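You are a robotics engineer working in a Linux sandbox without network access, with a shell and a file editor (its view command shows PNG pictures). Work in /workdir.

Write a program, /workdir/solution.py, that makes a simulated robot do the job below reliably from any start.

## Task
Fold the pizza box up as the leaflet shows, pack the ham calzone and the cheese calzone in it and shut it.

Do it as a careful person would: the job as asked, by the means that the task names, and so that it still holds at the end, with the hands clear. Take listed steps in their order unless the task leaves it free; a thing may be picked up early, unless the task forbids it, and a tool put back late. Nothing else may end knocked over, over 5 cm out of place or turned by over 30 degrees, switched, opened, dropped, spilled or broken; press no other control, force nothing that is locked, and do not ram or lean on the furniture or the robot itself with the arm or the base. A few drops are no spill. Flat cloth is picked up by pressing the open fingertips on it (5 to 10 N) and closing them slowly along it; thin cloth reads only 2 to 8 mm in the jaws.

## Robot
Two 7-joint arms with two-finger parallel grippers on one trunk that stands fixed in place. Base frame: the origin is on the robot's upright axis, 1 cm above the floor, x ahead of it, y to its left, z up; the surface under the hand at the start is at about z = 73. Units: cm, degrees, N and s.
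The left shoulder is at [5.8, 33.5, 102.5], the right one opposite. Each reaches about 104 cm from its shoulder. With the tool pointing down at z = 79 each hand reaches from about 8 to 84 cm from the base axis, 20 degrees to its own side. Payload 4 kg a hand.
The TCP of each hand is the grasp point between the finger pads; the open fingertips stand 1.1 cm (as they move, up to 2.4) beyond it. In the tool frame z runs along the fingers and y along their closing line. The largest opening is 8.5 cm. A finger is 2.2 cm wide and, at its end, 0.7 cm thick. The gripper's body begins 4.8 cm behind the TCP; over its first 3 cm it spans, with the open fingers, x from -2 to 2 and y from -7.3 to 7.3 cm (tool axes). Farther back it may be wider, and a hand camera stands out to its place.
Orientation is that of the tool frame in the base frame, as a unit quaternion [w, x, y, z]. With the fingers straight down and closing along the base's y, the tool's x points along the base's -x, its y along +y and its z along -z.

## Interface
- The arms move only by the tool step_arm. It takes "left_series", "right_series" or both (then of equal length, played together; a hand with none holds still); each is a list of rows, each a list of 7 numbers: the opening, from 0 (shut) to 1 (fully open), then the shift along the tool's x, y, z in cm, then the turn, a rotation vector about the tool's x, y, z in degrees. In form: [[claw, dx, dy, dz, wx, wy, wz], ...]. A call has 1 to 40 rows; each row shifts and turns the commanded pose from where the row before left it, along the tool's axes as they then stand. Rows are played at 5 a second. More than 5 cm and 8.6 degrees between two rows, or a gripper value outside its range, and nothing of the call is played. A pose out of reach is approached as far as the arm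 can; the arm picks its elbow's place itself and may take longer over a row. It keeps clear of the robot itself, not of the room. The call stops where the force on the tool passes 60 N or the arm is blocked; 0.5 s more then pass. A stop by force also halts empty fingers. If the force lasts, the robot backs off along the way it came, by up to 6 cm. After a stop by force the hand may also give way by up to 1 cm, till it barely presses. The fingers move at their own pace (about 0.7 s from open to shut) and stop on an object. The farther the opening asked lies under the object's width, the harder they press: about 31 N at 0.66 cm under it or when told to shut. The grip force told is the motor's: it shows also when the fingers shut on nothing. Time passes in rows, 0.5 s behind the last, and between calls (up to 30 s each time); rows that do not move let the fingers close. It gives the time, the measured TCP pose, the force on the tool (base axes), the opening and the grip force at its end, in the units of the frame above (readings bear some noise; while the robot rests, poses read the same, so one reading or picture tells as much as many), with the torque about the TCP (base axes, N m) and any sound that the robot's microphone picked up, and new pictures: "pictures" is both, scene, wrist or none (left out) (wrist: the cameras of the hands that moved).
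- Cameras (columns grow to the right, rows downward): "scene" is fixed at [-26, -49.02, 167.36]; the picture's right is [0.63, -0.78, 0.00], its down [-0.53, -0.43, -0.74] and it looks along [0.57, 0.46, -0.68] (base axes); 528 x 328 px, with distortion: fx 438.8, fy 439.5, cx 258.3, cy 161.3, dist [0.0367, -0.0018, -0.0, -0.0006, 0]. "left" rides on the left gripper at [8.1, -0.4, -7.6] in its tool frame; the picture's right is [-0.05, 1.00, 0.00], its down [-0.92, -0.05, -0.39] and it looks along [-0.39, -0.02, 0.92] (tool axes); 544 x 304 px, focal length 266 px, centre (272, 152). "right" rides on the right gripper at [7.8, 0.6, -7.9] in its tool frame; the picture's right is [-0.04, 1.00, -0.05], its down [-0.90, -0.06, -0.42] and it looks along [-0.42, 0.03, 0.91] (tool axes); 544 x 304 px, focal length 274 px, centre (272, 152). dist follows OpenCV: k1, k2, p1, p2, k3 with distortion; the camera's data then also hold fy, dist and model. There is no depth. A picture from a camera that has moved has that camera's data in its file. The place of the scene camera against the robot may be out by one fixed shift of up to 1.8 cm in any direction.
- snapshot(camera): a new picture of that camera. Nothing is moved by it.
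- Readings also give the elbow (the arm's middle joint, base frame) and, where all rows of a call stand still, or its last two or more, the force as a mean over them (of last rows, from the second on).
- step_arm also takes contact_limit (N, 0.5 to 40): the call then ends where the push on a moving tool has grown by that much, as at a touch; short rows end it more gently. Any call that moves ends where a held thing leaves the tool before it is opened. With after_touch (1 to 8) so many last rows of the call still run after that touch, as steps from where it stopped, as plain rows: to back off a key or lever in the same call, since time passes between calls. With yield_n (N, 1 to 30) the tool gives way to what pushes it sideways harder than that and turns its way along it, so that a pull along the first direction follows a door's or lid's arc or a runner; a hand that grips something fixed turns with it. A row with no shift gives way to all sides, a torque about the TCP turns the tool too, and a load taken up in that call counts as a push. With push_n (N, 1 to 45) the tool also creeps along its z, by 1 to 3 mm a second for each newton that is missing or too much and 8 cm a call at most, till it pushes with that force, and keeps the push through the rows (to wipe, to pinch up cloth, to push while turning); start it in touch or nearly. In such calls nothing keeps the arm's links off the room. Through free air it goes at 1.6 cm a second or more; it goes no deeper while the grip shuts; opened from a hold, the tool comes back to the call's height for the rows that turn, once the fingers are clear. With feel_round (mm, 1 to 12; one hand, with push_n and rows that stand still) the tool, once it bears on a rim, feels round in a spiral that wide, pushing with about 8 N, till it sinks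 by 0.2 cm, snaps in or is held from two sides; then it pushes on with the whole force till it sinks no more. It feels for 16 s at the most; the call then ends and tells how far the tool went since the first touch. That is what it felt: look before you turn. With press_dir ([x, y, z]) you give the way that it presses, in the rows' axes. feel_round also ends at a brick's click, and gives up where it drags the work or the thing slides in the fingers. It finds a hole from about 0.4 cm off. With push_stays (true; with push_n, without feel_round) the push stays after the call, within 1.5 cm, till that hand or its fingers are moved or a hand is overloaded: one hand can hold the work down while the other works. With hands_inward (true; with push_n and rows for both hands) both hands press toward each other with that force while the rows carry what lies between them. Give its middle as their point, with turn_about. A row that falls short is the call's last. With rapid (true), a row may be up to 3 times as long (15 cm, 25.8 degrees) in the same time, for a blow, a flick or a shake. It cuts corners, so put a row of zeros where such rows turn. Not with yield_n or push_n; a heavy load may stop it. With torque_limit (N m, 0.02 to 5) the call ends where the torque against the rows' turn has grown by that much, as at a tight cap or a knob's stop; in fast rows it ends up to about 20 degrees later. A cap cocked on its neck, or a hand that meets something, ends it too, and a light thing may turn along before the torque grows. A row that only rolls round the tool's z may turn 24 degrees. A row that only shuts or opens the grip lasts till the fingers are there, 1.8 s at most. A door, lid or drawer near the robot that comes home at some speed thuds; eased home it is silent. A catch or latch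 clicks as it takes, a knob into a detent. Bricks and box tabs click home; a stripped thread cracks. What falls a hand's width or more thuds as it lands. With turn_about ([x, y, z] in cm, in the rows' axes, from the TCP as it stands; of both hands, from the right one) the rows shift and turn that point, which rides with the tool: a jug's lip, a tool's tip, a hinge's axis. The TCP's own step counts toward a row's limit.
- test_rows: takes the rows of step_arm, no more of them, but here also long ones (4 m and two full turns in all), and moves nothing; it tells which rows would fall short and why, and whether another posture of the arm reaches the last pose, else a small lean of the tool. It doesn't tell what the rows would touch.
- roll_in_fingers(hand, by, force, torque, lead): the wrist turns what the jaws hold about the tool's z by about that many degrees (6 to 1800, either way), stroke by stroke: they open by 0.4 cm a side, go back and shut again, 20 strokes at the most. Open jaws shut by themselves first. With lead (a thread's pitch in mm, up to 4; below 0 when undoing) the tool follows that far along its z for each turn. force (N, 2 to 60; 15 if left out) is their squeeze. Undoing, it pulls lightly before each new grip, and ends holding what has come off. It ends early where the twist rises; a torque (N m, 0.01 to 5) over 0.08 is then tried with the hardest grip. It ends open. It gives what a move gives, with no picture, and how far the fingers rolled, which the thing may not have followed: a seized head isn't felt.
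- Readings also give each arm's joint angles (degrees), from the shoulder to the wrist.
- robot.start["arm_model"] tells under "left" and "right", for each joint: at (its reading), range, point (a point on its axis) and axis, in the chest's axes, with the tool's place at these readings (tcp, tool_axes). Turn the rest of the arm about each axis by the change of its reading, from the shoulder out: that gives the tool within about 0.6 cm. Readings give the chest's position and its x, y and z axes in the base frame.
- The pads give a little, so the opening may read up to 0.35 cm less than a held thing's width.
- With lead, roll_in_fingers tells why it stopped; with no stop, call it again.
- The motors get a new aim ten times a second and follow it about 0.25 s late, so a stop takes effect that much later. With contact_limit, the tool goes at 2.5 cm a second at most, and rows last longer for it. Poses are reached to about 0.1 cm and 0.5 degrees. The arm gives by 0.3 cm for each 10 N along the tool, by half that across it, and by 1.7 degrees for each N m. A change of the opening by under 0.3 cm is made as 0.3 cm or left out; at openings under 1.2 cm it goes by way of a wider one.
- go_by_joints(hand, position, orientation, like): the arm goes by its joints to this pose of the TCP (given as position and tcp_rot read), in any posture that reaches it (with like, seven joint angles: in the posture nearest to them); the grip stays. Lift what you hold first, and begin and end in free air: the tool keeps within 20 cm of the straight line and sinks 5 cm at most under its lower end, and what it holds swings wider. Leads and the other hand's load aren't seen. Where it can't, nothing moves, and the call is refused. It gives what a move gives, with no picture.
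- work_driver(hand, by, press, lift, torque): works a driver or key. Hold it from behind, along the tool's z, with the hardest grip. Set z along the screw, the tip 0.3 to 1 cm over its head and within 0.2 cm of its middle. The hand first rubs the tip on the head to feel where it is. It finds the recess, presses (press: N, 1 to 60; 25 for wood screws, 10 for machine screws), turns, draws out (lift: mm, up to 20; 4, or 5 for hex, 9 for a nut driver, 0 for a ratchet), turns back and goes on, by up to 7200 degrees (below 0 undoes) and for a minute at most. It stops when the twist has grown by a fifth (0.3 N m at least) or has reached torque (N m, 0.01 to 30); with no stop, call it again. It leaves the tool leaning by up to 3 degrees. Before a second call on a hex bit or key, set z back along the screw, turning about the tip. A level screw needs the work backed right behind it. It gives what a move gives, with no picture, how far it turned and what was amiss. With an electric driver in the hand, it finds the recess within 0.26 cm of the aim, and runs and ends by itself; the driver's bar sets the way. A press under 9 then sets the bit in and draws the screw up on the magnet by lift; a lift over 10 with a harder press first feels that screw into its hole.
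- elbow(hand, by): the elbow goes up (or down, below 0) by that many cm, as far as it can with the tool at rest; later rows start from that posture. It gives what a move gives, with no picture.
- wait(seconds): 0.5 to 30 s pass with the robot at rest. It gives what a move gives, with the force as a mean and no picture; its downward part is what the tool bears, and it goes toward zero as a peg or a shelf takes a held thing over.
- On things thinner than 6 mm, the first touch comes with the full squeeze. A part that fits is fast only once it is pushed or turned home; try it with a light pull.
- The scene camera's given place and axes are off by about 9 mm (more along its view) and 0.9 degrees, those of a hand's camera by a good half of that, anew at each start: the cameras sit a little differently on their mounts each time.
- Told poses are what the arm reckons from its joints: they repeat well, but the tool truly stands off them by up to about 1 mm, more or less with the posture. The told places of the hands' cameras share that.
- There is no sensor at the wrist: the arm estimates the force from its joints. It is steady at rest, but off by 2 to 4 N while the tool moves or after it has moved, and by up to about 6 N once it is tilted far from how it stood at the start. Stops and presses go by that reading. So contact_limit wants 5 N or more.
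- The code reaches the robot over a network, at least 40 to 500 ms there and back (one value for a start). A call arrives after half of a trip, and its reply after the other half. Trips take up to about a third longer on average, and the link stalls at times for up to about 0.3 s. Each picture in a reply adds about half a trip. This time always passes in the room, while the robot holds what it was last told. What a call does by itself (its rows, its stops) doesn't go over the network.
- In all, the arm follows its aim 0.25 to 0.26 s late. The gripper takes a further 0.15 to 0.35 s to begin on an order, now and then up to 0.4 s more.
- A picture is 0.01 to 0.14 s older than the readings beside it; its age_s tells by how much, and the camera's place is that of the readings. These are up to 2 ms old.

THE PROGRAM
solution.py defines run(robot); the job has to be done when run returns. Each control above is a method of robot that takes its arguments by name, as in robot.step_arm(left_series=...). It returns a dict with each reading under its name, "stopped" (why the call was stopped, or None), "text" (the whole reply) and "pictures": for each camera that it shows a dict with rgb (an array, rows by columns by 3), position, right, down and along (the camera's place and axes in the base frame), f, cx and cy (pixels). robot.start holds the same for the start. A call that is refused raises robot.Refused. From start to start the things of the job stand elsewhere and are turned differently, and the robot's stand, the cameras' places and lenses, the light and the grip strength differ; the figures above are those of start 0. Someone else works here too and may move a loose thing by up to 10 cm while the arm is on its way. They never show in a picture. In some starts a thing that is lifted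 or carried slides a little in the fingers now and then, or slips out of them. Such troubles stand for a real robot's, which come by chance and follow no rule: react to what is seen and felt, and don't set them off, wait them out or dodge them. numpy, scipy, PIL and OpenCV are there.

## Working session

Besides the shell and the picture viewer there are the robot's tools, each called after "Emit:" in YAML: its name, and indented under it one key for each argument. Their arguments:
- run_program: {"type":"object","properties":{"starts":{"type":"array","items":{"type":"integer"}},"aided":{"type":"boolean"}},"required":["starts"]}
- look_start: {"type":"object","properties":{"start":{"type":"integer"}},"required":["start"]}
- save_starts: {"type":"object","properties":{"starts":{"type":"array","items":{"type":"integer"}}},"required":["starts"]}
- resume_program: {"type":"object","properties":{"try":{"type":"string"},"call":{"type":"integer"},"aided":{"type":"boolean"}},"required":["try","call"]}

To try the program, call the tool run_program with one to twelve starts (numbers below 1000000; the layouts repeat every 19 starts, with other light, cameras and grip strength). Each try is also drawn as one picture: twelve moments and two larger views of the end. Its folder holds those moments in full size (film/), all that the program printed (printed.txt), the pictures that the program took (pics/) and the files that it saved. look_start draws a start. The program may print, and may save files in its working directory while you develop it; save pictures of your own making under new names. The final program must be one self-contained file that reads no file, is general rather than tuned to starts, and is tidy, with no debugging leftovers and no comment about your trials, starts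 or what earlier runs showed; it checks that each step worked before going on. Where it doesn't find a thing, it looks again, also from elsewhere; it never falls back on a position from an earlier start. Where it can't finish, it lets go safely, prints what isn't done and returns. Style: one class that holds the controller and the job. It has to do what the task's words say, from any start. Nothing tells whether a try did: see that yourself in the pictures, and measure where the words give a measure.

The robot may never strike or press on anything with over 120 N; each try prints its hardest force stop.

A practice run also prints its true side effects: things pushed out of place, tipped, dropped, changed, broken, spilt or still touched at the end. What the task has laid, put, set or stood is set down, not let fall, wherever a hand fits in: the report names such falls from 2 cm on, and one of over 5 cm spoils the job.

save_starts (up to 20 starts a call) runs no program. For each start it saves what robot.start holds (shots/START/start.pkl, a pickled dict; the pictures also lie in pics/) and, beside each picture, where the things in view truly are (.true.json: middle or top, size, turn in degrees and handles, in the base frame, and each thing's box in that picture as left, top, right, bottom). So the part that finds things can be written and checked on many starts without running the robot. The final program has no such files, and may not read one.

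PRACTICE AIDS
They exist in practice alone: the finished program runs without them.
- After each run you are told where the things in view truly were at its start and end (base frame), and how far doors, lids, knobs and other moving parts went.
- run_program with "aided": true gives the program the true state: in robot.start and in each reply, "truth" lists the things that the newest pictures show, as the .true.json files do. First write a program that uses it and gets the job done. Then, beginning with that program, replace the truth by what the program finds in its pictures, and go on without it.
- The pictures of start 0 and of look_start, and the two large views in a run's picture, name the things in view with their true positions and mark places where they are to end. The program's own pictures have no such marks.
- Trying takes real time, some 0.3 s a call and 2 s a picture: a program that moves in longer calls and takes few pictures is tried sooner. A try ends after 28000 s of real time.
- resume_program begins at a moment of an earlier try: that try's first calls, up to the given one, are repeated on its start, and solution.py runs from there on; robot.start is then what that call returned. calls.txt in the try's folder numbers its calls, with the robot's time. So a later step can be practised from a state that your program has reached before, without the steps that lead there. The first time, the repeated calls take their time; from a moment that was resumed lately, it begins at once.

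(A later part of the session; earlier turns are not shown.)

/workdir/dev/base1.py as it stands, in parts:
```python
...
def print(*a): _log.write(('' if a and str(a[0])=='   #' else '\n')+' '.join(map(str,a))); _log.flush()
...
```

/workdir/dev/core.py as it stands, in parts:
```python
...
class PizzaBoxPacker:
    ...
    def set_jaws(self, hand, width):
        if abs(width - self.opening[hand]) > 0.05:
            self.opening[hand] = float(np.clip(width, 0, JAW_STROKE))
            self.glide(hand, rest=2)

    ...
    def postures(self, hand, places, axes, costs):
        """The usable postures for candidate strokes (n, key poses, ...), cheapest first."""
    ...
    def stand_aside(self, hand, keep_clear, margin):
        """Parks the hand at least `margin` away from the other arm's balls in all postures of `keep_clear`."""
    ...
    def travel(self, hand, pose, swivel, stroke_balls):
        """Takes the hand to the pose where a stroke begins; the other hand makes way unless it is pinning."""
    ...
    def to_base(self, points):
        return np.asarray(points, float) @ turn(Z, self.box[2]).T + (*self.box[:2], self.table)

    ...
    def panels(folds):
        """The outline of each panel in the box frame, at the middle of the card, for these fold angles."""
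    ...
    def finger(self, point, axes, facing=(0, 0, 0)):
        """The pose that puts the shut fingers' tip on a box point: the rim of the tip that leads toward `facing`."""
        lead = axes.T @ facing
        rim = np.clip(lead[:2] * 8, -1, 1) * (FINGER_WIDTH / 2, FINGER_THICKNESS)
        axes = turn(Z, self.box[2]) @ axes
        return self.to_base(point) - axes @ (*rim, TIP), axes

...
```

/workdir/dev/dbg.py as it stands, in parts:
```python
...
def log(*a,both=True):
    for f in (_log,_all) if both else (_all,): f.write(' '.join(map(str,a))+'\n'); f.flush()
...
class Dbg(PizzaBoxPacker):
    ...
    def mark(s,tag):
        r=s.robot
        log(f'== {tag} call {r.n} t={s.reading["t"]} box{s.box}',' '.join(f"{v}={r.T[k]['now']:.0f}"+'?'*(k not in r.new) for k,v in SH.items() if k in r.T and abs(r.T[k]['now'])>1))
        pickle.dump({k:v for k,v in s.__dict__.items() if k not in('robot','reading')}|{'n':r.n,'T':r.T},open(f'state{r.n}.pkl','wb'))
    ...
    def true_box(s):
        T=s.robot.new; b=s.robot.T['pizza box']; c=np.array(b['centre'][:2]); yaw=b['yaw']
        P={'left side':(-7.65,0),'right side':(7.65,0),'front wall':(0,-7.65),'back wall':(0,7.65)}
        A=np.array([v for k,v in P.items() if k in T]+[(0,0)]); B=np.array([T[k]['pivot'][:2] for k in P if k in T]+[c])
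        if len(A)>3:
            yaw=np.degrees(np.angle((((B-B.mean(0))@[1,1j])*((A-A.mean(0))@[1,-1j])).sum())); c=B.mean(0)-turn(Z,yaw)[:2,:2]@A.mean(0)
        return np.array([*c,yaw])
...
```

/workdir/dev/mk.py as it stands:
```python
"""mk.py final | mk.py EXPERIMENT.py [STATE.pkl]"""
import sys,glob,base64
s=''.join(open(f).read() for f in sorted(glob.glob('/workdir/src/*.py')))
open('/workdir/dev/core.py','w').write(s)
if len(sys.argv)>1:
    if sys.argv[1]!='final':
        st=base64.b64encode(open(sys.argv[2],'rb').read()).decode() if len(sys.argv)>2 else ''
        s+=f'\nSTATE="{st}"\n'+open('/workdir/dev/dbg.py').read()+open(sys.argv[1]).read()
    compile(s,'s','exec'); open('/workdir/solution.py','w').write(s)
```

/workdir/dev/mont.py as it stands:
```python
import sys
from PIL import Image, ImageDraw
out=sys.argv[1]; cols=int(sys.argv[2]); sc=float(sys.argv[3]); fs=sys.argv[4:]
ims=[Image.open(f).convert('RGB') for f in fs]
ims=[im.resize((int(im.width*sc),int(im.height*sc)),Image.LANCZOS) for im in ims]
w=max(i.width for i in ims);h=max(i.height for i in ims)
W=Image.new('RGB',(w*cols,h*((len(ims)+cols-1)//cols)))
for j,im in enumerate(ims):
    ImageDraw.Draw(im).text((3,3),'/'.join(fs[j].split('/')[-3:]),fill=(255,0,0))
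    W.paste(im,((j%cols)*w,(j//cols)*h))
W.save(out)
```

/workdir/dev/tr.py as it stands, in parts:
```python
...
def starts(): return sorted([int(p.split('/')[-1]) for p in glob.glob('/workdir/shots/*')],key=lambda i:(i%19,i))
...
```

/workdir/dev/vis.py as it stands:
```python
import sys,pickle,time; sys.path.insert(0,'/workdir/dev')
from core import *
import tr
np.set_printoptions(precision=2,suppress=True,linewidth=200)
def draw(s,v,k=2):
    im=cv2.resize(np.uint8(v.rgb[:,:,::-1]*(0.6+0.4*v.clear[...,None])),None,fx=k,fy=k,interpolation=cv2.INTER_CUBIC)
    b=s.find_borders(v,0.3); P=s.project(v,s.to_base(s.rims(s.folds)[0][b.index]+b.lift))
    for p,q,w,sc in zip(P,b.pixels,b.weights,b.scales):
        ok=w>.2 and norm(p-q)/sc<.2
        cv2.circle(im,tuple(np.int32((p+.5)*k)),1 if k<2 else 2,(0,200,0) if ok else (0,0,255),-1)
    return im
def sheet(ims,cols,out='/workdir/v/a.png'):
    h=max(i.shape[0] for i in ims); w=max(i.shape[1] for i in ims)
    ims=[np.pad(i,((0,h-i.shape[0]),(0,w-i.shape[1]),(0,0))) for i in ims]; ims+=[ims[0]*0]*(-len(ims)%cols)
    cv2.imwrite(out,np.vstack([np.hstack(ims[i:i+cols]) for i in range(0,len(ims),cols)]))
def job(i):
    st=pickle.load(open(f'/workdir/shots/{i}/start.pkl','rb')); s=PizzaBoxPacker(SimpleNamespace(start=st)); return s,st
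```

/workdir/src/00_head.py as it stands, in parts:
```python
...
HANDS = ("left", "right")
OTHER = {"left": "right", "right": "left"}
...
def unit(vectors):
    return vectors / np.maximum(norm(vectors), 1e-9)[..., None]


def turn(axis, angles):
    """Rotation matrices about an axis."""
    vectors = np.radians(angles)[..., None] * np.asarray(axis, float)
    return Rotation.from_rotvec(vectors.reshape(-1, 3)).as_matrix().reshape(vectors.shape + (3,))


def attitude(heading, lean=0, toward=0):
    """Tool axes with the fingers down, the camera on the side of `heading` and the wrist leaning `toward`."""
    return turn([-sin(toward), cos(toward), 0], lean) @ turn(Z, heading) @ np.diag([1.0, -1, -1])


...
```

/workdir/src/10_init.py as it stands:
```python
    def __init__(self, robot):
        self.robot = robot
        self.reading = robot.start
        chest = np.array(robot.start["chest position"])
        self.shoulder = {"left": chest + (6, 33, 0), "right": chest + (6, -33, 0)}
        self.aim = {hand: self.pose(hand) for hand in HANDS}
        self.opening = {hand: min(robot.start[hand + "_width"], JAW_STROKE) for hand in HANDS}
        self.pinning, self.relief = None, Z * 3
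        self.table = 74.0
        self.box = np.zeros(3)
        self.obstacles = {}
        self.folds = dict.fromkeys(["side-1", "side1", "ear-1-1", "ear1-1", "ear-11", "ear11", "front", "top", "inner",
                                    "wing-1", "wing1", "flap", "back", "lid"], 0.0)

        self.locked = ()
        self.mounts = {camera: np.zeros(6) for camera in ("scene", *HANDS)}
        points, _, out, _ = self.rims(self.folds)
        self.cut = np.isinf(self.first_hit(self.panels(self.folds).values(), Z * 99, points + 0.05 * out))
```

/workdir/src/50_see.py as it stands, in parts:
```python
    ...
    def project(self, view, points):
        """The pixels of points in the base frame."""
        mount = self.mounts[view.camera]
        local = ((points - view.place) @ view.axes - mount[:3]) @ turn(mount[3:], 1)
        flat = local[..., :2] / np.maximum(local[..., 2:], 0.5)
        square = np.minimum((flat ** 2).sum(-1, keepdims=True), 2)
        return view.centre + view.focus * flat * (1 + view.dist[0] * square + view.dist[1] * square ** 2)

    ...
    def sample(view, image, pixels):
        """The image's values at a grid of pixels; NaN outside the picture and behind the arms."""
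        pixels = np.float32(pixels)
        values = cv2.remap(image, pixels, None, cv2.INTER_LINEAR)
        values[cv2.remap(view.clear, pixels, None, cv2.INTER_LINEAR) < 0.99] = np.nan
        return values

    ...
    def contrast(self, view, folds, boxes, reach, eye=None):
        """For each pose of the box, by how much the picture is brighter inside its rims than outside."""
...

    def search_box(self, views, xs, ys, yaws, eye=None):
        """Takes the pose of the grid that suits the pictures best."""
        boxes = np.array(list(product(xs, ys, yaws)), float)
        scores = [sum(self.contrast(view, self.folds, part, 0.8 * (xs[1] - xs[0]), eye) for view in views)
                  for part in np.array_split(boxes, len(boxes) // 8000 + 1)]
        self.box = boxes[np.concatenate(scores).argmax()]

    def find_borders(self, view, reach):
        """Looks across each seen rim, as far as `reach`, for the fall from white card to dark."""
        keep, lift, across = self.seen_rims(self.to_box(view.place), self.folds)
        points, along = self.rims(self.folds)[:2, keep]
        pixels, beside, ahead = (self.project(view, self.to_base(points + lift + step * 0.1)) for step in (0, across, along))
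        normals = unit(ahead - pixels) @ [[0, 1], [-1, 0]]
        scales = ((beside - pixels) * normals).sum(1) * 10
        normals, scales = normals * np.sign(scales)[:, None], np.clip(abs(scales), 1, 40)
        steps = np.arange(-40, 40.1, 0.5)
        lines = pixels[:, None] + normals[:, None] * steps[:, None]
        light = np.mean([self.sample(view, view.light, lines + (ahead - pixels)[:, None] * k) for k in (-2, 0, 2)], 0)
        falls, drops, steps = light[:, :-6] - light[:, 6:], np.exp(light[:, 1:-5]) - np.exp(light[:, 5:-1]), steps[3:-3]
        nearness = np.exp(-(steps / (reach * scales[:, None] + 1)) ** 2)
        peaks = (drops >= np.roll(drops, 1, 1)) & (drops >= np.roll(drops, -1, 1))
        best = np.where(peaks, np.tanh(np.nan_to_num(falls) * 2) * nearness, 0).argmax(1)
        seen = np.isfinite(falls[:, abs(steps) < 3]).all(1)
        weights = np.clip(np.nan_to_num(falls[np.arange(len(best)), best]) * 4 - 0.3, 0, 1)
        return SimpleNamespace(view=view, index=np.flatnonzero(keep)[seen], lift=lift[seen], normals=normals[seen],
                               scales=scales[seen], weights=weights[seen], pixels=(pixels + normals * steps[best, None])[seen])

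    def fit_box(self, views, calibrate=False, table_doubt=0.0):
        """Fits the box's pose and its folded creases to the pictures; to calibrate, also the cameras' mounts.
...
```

View /workdir/v/a.png

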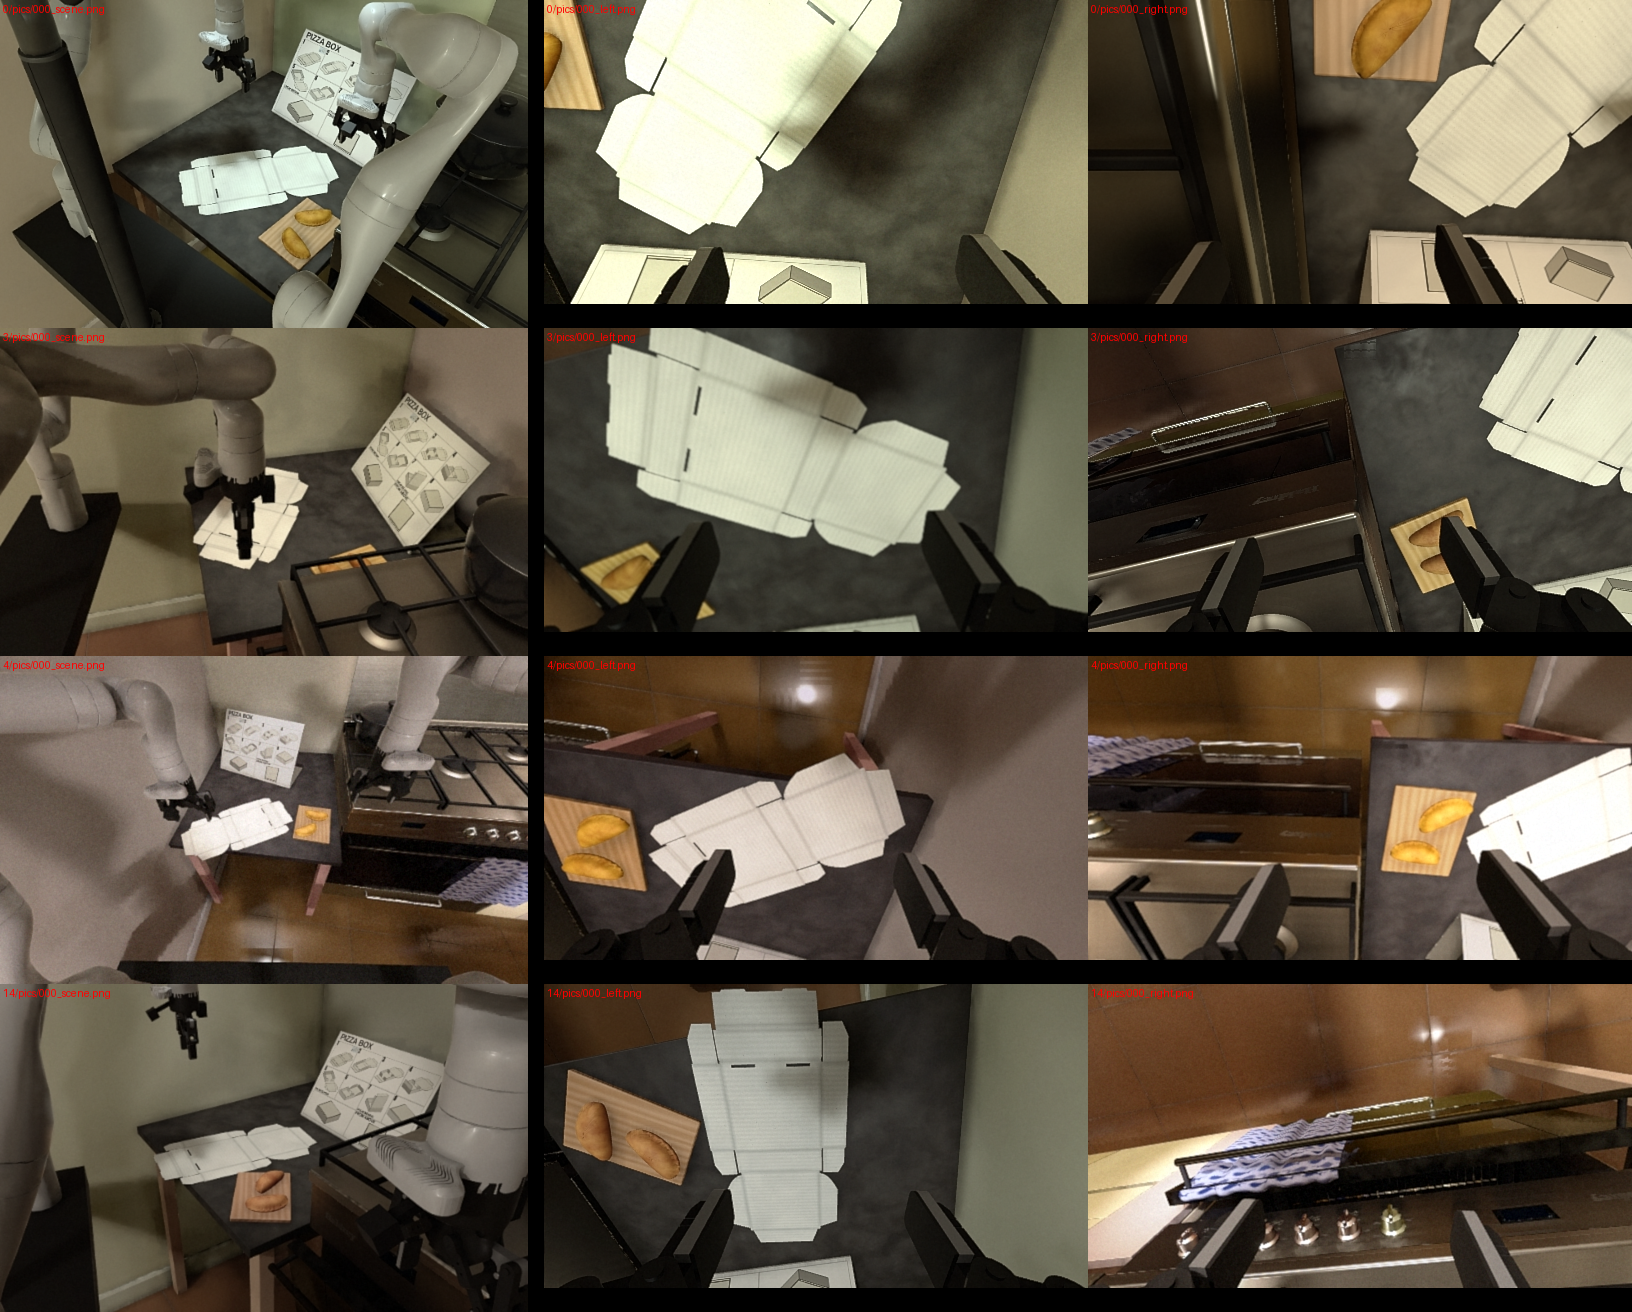

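```bash
cd /workdir && cat > src/60_room.py <<'E'

    # ---- Seeing the room ----

    def top_view(self, views, points):
        """The log colours of a grid of points as the pictures show them; NaN where none does, and on the box."""
        colours = np.full(points.shape, np.nan, np.float32)
        for view in views:
            image = np.log(cv2.GaussianBlur(view.rgb, (0, 0), 0.8) + 8)
            for outline in self.panels(self.folds).values():
                corners = [np.int32(self.project(view, self.to_base(outline)))]
                cv2.polylines(cv2.fillPoly(image, corners, [np.nan] * 3), corners, True, [np.nan] * 3, 12)
            colours = np.where(np.isnan(colours), self.sample(view, image, self.project(view, points)), colours)
        return colours

    def grid(self, angle, aheads, asides, high=0.0):
        """Points over the table, in rows that lie one behind the other in the direction of `angle`."""
        return np.stack(np.meshgrid(aheads, asides, self.table + high, indexing="ij"), -1)[:, :, 0] @ turn(Z, -angle)

    def find_wall(self, views):
        """The direction toward the wall at the table's left, and how far away it is."""
        best = (0,)
        for angle in np.arange(65, 115, 0.5):
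            far, aside, _ = self.box * (1, 1, 0) @ turn(Z, angle)
            aheads = np.arange(far + 8, far + 60, 0.25)
            light = self.top_view(views, self.grid(angle, aheads, np.arange(aside - 40, aside + 20))).mean(-1)
            rises = np.nansum(np.clip(light[4:] - light[:-4], -0.4, 0.4), 1)
            best = max(best, (rises.max(), angle, aheads[rises.argmax() + 2]))
        return best

    def look(self, hands, target, distance, headings):
        """Takes a picture of a point from above, with the hand and from the heading that suit best."""
        options = []
        for hand in hands:
            eye, gaze = self.cameras[hand]
            axes = np.array([attitude(heading, lean, toward) for heading in headings
                             for lean, toward in [(0, 0), *product((12, 24, 36), range(0, 360, 45))]])
            places = target - axes @ (eye + gaze * distance)
            found = self.postures(hand, places[:, None], axes[:, None], 12 * (1 + (axes @ gaze)[:, 2]))
            options += [(cost, hand, (places[i], axes[i]), swivel, balls) for i, swivel, balls, cost
                        in zip(found.index[:1], found.swivels, found.balls, found.costs)]
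        if not options:
            raise RuntimeError("no hand can look at the work")
        _, hand, pose, swivel, balls = min(options, key=lambda option: option[0])
        self.travel(hand, pose, swivel, balls)
        return self.view(hand)
E
python3 - <<'E'
import re
p='/workdir/src/10_init.py'; s=open(p).read()
s=s.replace('''        points, _, out, _ = self.rims''','''        self.cameras = {}
        for hand, (place, axes) in self.aim.items():
            picture = robot.start["pictures"][hand]
            self.cameras[hand] = (picture["position"] - place) @ axes, picture["along"] @ axes
        points, _, out, _ = self.rims''')
open(p,'w').write(s+'\n')
p='/workdir/src/50_see.py'; s=open(p).read()
old=s[s.index('    def search_box'):s.index('    def find_borders')]
new='''    def search_box(self, views, xs, ys, yaws, eye=None):
        """The few poses of a grid that suit the pictures best."""
        boxes = np.array(list(product(xs, ys, yaws)), float)
        scores = np.concatenate([sum(self.contrast(view, self.folds, part, 0.8 * (xs[1] - xs[0]), eye) for view in views)
                                 for part in np.array_split(boxes, len(boxes) // 8000 + 1)])
        for _ in range(4):
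            best = boxes[scores.argmax()]
            scores[(abs((boxes - best + 180) % 360 - 180) < (5, 5, 20)).all(1)] = -np.inf
            yield best

'''
open(p,'w').write(s.replace(old,new))
E
python3 dev/mk.py; cat > /tmp/t.py <<'E'
import sys; sys.path.insert(0,'/workdir/dev')
from vis import *
out={}
for i in tr.starts():
    s,st=job(i); V=[s.view(c,st['pictures'][c]) for c in ('left','right','scene')]
    for n,b in enumerate(s.search_box(V,np.arange(26,84,2),np.arange(-12,54,2),np.arange(-180,180,6),eye=Z*99)):
        s.box=b; s.table=74.; s.mounts={c:np.zeros(6) for c in s.mounts}
        sh,d=s.fit_box(V[:2],True,1.0)
        if sh>.6: break
    t=time.time(); w=s.find_wall(V[:1]); print(i,n,round(sh,2),s.box,np.array(w),round(time.time()-t,1),st['left_position'],st['right_position'])
E
python3 /tmp/t.py
```

```text
0 0 0.98 [  42.86   13.07 -128.99] [12.29 86.   50.02] 0.5 [50.21, 20.72, 100.11] [51.14, -18.41, 97.95]
19 0 0.96 [  42.29   12.76 -129.59] [15.39 85.   49.9 ] 0.5 [43.53, 14.82, 104.96] [48.56, -24.4, 102.46]
38 0 0.95 [  42.96   13.08 -129.18] [11.5  85.5  50.16] 0.5 [50.28, 20.61, 96.25] [47.96, -25.61, 104.9]
57 0 0.97 [  42.99   13.09 -129.15] [11.91 85.   50.29] 0.5 [51.12, 18.64, 101.73] [55.48, -29.23, 98.11]
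3002 0 0.96 [  42.54   13.19 -129.18] [14.03 85.5  50.24] 0.5 [48.25, 25.02, 105.98] [51.71, -16.76, 99.15]
1 0 0.97 [ 62.94  30.27 -72.25] [22.97 94.5  55.73] 0.5 [51.94, 50.99, 103.73] [49.04, -53.12, 102.45]
2 0 0.95 [  58.23   17.39 -108.95] [11.38 84.5  59.14] 0.4 [49.91, 21.55, 100.66] [52.63, -13.67, 101.37]
3 0 0.97 [ 55.44  29.06 -24.03] [12.8  99.   54.03] 0.5 [49.28, 38.77, 100.01] [53.71, -8.51, 102.02]
22 0 0.98 [ 55.5   29.9  -24.09] [ 11.72 101.5   52.23] 0.4 [47.4, 48.44, 102.74] [53.75, -7.94, 97.69]
41 0 0.98 [ 55.47  29.15 -24.56] [12.8  99.5  53.34] 0.5 [48.99, 39.14, 99.74] [37.66, -1.02, 99.54]
4 0 0.98 [68.33 12.09 24.53] [12.46 82.   52.98] 0.5 [47.88, 25.71, 100.77] [48.79, -24.02, 107.43]
23 0 0.96 [68.81 12.52 25.1 ] [ 6.82 83.   52.31] 0.4 [50.63, 19.85, 102.94] [31.93, -56.28, 105.14]
42 0 0.96 [68.44 11.96 24.86] [11.26 82.   53.12] 0.4 [49.95, 21.38, 104.11] [51.15, -18.31, 101.6]
5 0 0.97 [57.37 16.23  1.64] [10.75 77.5  61.01] 0.4 [41.3, 20.3, 108.94] [43.32, -62.24, 103.68]
6 0 0.98 [ 42.86  18.23 -45.64] [17.02 88.5  51.84] 0.5 [49.75, 38.61, 103.87] [52.97, -12.22, 102.9]
2001 0 0.96 [ 43.16  18.7  -44.82] [12.18 91.   49.44] 0.5 [46.35, 28.35, 106.87] [45.27, -8.02, 103.53]
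7 0 0.96 [40.27 20.68  7.57] [15.99 87.   54.01] 0.5 [49.89, 38.08, 102.95] [37.58, -2.19, 106.63]
26 0 0.66 [38.82 21.28  7.38] [15.22 88.5  53.04] 0.5 [48.53, 39.71, 107.35] [53.6, -8.95, 100.02]
45 0 0.96 [39.05 21.78  7.41] [11.19 90.5  51.44] 0.5 [53.48, 34.21, 98.85] [45.25, -8.15, 102.89]
5004 0 0.98 [39.69 21.01  7.73] [ 8.32 85.   55.39] 0.5 [44.47, 31.22, 104.71] [37.46, -3.65, 101.65]
8 0 0.98 [ 40.59  12.03 -89.3 ] [16.4  90.5  48.67] 0.5 [50.54, 19.93, 104.7] [50.09, -21.05, 101.49]
9 0 0.96 [60.45 14.49  8.98] [ 8.59 85.   51.21] 0.5 [42.61, 17.34, 106.25] [41.53, -64.23, 100.2]
10 0 0.97 [ 50.07  10.68 -59.04] [ 8.99 79.   52.79] 0.5 [49.23, 22.9, 98.44] [52.08, -15.54, 103.11]
11 0 0.98 [ 55.87  26.1  -96.67] [ 13.2  100.    53.75] 0.5 [48.5, 39.73, 100.14] [44.67, -10.72, 107.22]
12 0 0.98 [ 54.74  13.18 -97.82] [ 8.28 79.5  58.44] 0.5 [48.02, 25.38, 101.58] [50.23, -20.76, 100.99]
1000 0 0.97 [ 54.31  13.25 -97.77] [10.86 79.5  58.17] 0.5 [50.77, 19.41, 99.28] [53.67, -27.4, 98.16]
13 0 0.97 [  56.1    14.24 -101.56] [18.34 79.   53.19] 0.5 [48.25, 25.07, 103.58] [49.4, -22.66, 106.08]
4003 0 0.97 [  56.34   14.11 -101.55] [20.71 79.5  52.39] 0.4 [47.91, 25.61, 106.65] [50.7, -19.63, 104.5]
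14 0 0.97 [ 52.25  36.96 -87.5 ] [ 14.8  103.    55.01] 0.4 [47.93, 43.39, 104.42] [50.89, -48.52, 106.32]
33 0 0.96 [ 51.36  37.06 -86.85] [ 14.03 102.    56.82] 0.5 [47.75, 57.27, 105.55] [50.95, -48.53, 103.21]
52 2 0.94 [ 52.44  36.73 -87.07] [ 12.97 102.5   56.  ] 0.4 [51.74, 51.66, 99.16] [50.88, -48.62, 102.14]
15 0 0.98 [ 61.51  25.08 -48.39] [ 12.4  100.    50.02] 0.4 [53.24, 38.05, 99.84] [52.63, -13.62, 97.14]
16 0 0.97 [ 41.15  16.63 -69.15] [13.17 92.   50.68] 0.5 [48.29, 24.92, 99.84] [51.22, -18.27, 101.89]
17 0 0.97 [ 59.97  19.14 -79.32] [10.22 89.   53.69] 0.5 [54.76, 30.61, 99.09] [43.21, -15.57, 106.64]
18 0 0.97 [  59.14   13.61 -102.85] [10.07 81.5  53.7 ] 0.5 [49.74, 21.91, 101.74] [48.29, -24.97, 104.94]
```

```bash
cd /workdir && cat > /tmp/e.py <<'E'
def main(robot):
    s=Dbg(robot); st=robot.start
    V=[s.view(c,st['pictures'][c]) for c in ('left','right','scene')]
    for n,b in enumerate(s.search_box(V,np.arange(26,84,2),np.arange(-12,54,2),np.arange(-180,180,6),eye=Z*99)):
        s.box=b; s.table=74.; s.mounts={c:np.zeros(6) for c in s.mounts}
        if s.fit_box(V[:2],True,1.0)[0]>.6: break
    _,a,d=s.find_wall(V[:1]); n=turn(Z,a)@X; f=turn(Z,a-90)@X; bx=s.box[:2]@f[:2]
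    s.obstacles={'wall':np.array([[*-n,-d]]),'stove':np.array([[*n,d-68],[0,0,1,s.table+23],[*-f,-bx+25]]),'leaflet':np.array([[*-f,-bx-30],[0,0,1,s.table+28]])}
    try:
        V.append(s.look(['left'],n*(d-34)+f*(bx+8)+Z*s.table,55,[a+90]))
        mid=s.to_base((0,6,0)); s.set_jaws('left',0)
        V.append(s.look(['left'],mid,34,[90,120]))
        V.append(s.look(['left'],mid,34,[-30,0]))
        p,R=s.finger((0,0,8),attitude(-s.box[2]))
        s.set_jaws('right',0)
        V.append(s.look(['right'],mid,36,range(0,360,45)))
        c=np.mean([s.robot.T[k]['centre'] for k in ('ham calzone','cheese calzone')],0)
        V.append(s.look(HANDS,c,28,range(0,360,30)))
        V.append(s.look([OTHER[V[-1].camera]],c,34,range(0,360,30)))
    finally:
        for v in V: v.rgb=np.uint8(v.rgb)
        pickle.dump((V,s.robot.T,s.true_box()),open('views.pkl','wb')); s.mark('end')
E
python3 dev/mk.py /tmp/e.py
```

```text
(no output)
```

Emit:
run_program:
  starts: [3,14]
  aided: true

```text
start 3: the program ran to its end; ended at 43 s after 17 calls; force stops 0; side effects: none; picture: runs/049_start3/film.png
truly, at the start (base frame, cm): pizza box middle [55.8, 29.1, 73.8], turned -25.0 degrees; ham calzone middle [76.3, 6.2, 75.9], turned -60.0 degrees; pizza box inside top [55.8, 29.2, 74.0], turned -25.0 degrees; cheese calzone middle [83.7, 8.6, 75.9], turned -70.0 degrees; pizza box left back ear middle [50.9, 42.0, 73.8], turned to 0.0 degrees (shut 90.0, open 0.0); pizza box left side middle [46.8, 33.2, 73.8], turned to 0.0 degrees (shut 90.0, open 0.0); pizza box back wall middle [59.9, 38.0, 73.8], turned to -0.0 degrees (shut 90.0, open 0.0); pizza box left lid wing middle [55.8, 50.4, 73.8], turned to 0.0 degrees (shut 90.0, open 0.0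); pizza box left front ear middle [42.7, 24.0, 73.8], turned to -0.0 degrees (shut 90.0, open 0.0); pizza box lid middle [63.7, 46.5, 73.8], turned to 0.0 degrees (shut 90.0, open 0.0); pizza box front wall middle [51.7, 20.1, 73.8], turned to -0.0 degrees (shut 90.0, open 0.0); pizza box right back ear middle [68.7, 33.9, 73.8], turned to 0.0 degrees (shut 90.0, open 0.0); pizza box right side middle [64.7, 25.0, 73.8], turned to 0.0 degrees (shut 90.0, open 0.0); pizza box wall top middle [50.6, 17.9, 73.8], turned to 0.0 degrees (shut 90.0, open 0.0); pizza box right lid wing middle [71.9, 43.0, 73.8], turned to 0.0 degrees (shut 90.0, open 0.0); pizza box inner wall middle [49.6, 15.6, 73.8], turned to 0.0 degrees (shut 90.0, open 0.0)
truly, at the end (base frame, cm): pizza box middle [55.8, 29.1, 73.8], turned -25.0 degrees; ham calzone middle [76.3, 6.2, 75.9], turned -60.0 degrees; pizza box inside top [55.8, 29.2, 74.0], turned -25.0 degrees; cheese calzone middle [83.7, 8.6, 75.9], turned -70.0 degrees; pizza box right side middle [64.7, 25.0, 73.8], turned to 0.0 degrees (shut 90.0, open 0.0); pizza box right front ear middle [60.5, 15.9, 73.8], turned to -0.0 degrees (shut 90.0, open 0.0); pizza box right back ear middle [68.7, 33.9, 73.8], turned to 0.0 degrees (shut 90.0, open 0.0); pizza box front wall middle [51.7, 20.1, 73.8], turned to -0.0 degrees (shut 90.0, open 0.0); pizza box back wall middle [59.9, 38.0, 73.8], turned to -0.0 degrees (shut 90.0, open 0.0); pizza box wall top middle [50.6, 17.9, 73.8], turned to 0.0 degrees (shut 90.0, open 0.0); pizza box inner wall middle [49.6, 15.6, 73.8], turned to 0.0 degrees (shut 90.0, open 0.0); pizza box left side middle [46.8, 33.2, 73.8], turned to 0.0 degrees (shut 90.0, open 0.0); pizza box left front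 ear middle [42.7, 24.0, 73.8], turned to -0.0 degrees (shut 90.0, open 0.0); pizza box left back ear middle [50.9, 42.0, 73.8], turned to 0.0 degrees (shut 90.0, open 0.0); pizza box right lid wing middle [71.9, 43.0, 73.8], turned to 0.0 degrees (shut 90.0, open 0.0); baking board middle [81.5, 7.6, 74.2], turned -70.0 degrees
truly, parts that move: pizza box left back ear turns from 90 (shut) to 0 (open) degrees: 0 at the start, 0 to 0 on the way, 0 at the end; pizza box left side turns from 90 (shut) to 0 (open) degrees: 0 at the start, 0 to 0 on the way, 0 at the end; pizza box back wall turns from 90 (shut) to 0 (open) degrees: -0 at the start, -0 to -0 on the way, -0 at the end; pizza box left lid wing turns from 90 (shut) to 0 (open) degrees: 0 at the start, 0 to 0 on the way, 0 at the end; pizza box left front ear turns from 90 (shut) to 0 (open) degrees: -0 at the start, -0 to -0 on the way, -0 at the end; pizza box lid turns from 90 (shut) to 0 (open) degrees: 0 at the start, 0 to 0 on the way, 0 at the end; pizza box front wall turns from 90 (shut) to 0 (open) degrees: -0 at the start, -0 to -0 on the way, -0 at the end; pizza box right back ear turns from 90 (shut) to 0 (open) degrees: 0 at the start, 0 to 0 on the way, 0 at the end

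start 14: the program ran to its end; ended at 36 s after 16 calls; force stops 0; side effects: none; picture: runs/049_start14/film.png
truly, at the start (base frame, cm): pizza box middle [52.1, 37.0, 74.9], turned -87.0 degrees; ham calzone middle [56.0, 7.6, 77.0], turned 169.0 degrees; pizza box inside top [52.3, 37.0, 75.0], turned -87.0 degrees; cheese calzone middle [59.8, 17.0, 77.0], turned 32.0 degrees; pizza box left side middle [51.7, 46.8, 74.9], turned to 0.0 degrees (shut 90.0, open 0.0); pizza box left front ear middle [41.6, 46.4, 74.9], turned to -0.0 degrees (shut 90.0, open 0.0); pizza box front wall middle [42.3, 36.6, 74.9], turned to -0.0 degrees (shut 90.0, open 0.0); pizza box wall top middle [39.8, 36.5, 74.9], turned to -0.0 degrees (shut 90.0, open 0.0); pizza box inner wall middle [37.3, 36.4, 74.9], turned to -0.0 degrees (shut 90.0, open 0.0); pizza box left back ear middle [61.4, 47.2, 74.9], turned to 0.0 degrees (shut 90.0, open 0.0); pizza box back wall middle [61.9, 37.5, 74.9], turned to -0.0 degrees (shut 90.0, open 0.0); pizza box right side middle [52.5, 27.2, 74.9], turned to 0.0 degrees (shut 90.0, open 0.0); pizza box right front ear middle [42.5, 26.8, 74.9], turned to -0.0 degrees (shut 90.0, open 0.0); pizza box right back ear middle [62.3, 27.7, 74.9], turned to 0.0 degrees (shut 90.0, open 0.0); pizza box left lid wing middle [71.1, 46.7, 74.9], turned to 0.0 degrees (shut 90.0, open 0.0); pizza box lid middle [71.2, 37.9, 74.9], turned to -0.0 degrees (shut 90.0, open 0.0)
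truly, at the end (base frame, cm): pizza box middle [52.1, 37.0, 74.9], turned -87.0 degrees; ham calzone middle [56.0, 7.6, 77.0], turned 169.0 degrees; pizza box inside top [52.3, 37.0, 75.0], turned -87.0 degrees; cheese calzone middle [59.8, 17.0, 77.0], turned 32.0 degrees; baking board middle [56.7, 12.9, 75.3], turned 156.0 degrees; pizza box right side middle [52.5, 27.2, 74.9], turned to 0.0 degrees (shut 90.0, open 0.0); pizza box right back ear middle [62.3, 27.7, 74.9], turned to 0.0 degrees (shut 90.0, open 0.0); pizza box right front ear middle [42.5, 26.8, 74.9], turned to -0.0 degrees (shut 90.0, open 0.0); pizza box right lid wing middle [71.9, 29.1, 74.9], turned to 0.0 degrees (shut 90.0, open 0.0); pizza box back wall middle [61.9, 37.5, 74.9], turned to -0.0 degrees (shut 90.0, open 0.0); pizza box front wall middle [42.3, 36.6, 74.9], turned to -0.0 degrees (shut 90.0, open 0.0); pizza box lid middle [71.2, 37.9, 74.9], turned to -0.0 degrees (shut 90.0, open 0.0); pizza box wall top middle [39.8, 36.5, 74.9], turned to -0.0 degrees (shut 90.0, open 0.0); pizza box inner wall middle [37.3, 36.4, 74.9], turned to -0.0 degrees (shut 90.0, open 0.0); pizza box left side middle [51.7, 46.8, 74.9], turned to 0.0 degrees (shut 90.0, open 0.0); pizza box left back ear middle [61.4, 47.2, 74.9], turned to 0.0 degrees (shut 90.0, open 0.0)
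truly, parts that move: pizza box left side turns from 90 (shut) to 0 (open) degrees: 0 at the start, 0 to 0 on the way, 0 at the end; pizza box left front ear turns from 90 (shut) to 0 (open) degrees: -0 at the start, -0 to -0 on the way, -0 at the end; pizza box front wall turns from 90 (shut) to 0 (open) degrees: -0 at the start, -0 to -0 on the way, -0 at the end; pizza box wall top turns from 90 (shut) to 0 (open) degrees: -0 at the start, -0 to -0 on the way, -0 at the end; pizza box inner wall turns from 90 (shut) to 0 (open) degrees: -0 at the start, -0 to -0 on the way, -0 at the end; pizza box left back ear turns from 90 (shut) to 0 (open) degrees: 0 at the start, 0 to 0 on the way, 0 at the end; pizza box back wall turns from 90 (shut) to 0 (open) degrees: -0 at the start, -0 to -0 on the way, -0 at the end; pizza box right side turns from 90 (shut) to 0 (open) degrees: 0 at the start, 0 to 0 on the way, 0 at the end
```

```bash
cd /workdir && for d in $(ls -dt runs/* | head -2); do echo $d; cat $d/log.txt; done; python3 dev/mont.py v/a.png 3 1 $(ls $(ls -dt runs/* | head -2 | sed 's#$#/pics/*.png#') | grep -v 000_)
```

```text
runs/049_start3
== end call 17 t=42.5 box[ 55.4  29.1 -24. ] 
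runs/049_start14
== end call 16 t=35.4 box[ 52.3  37.  -87.5] 
```

View /workdir/v/a.png

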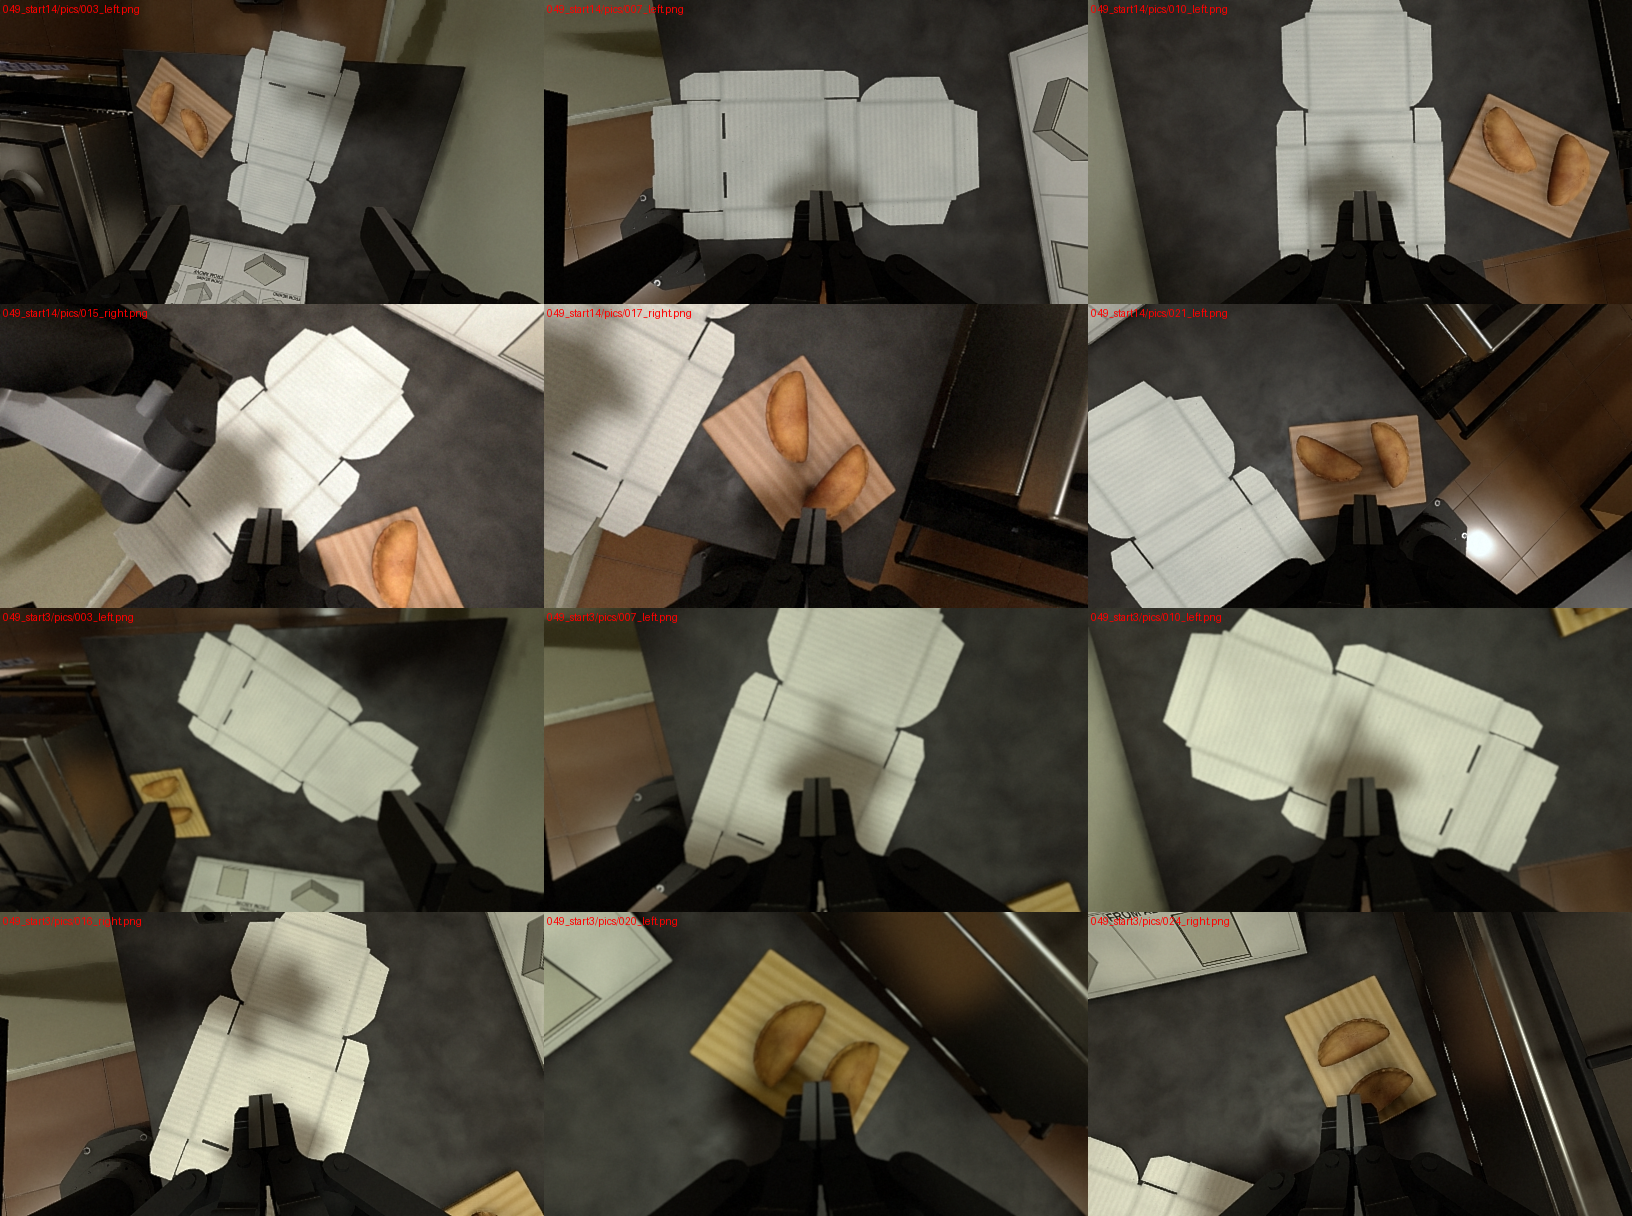

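```bash
cd /workdir && python3 - <<'E'
p='/workdir/src/10_init.py'; s=open(p).read()
s=s.replace('''picture["along"] @ axes''','''unit(picture["along"] @ axes + 0.7 * Z)''')
open(p,'w').write(s)
p='/workdir/src/60_room.py'; s=open(p).read()
s=s.replace('''        self.travel(hand, pose, swivel, balls)''','''        self.stand_aside(OTHER[hand], np.vstack([balls, balls + target - pose[0]]), 9)
        self.travel(hand, pose, swivel, balls)''')
open(p,'w').write(s)
p='/tmp/e.py'; s=open(p).read()
a=s.index("        V.append(s.look(['left'],n*"); b=s.index("        s.set_jaws('right',0)")
s=s[:a]+'''        mid=s.to_base((0,6,0)); s.set_jaws('left',0); c=n*(d-34)+f*(bx+5)+Z*s.table
        V.append(s.look(['left'],c,52,[a+90]))
        V.append(s.look(['left'],mid,34,[90,120]))
        V.append(s.look(['left'],c+f*8,52,[a-90]))
'''+s[b:]
open(p,'w').write(s)
E
python3 dev/mk.py /tmp/e.py
```

```text
(no output)
```

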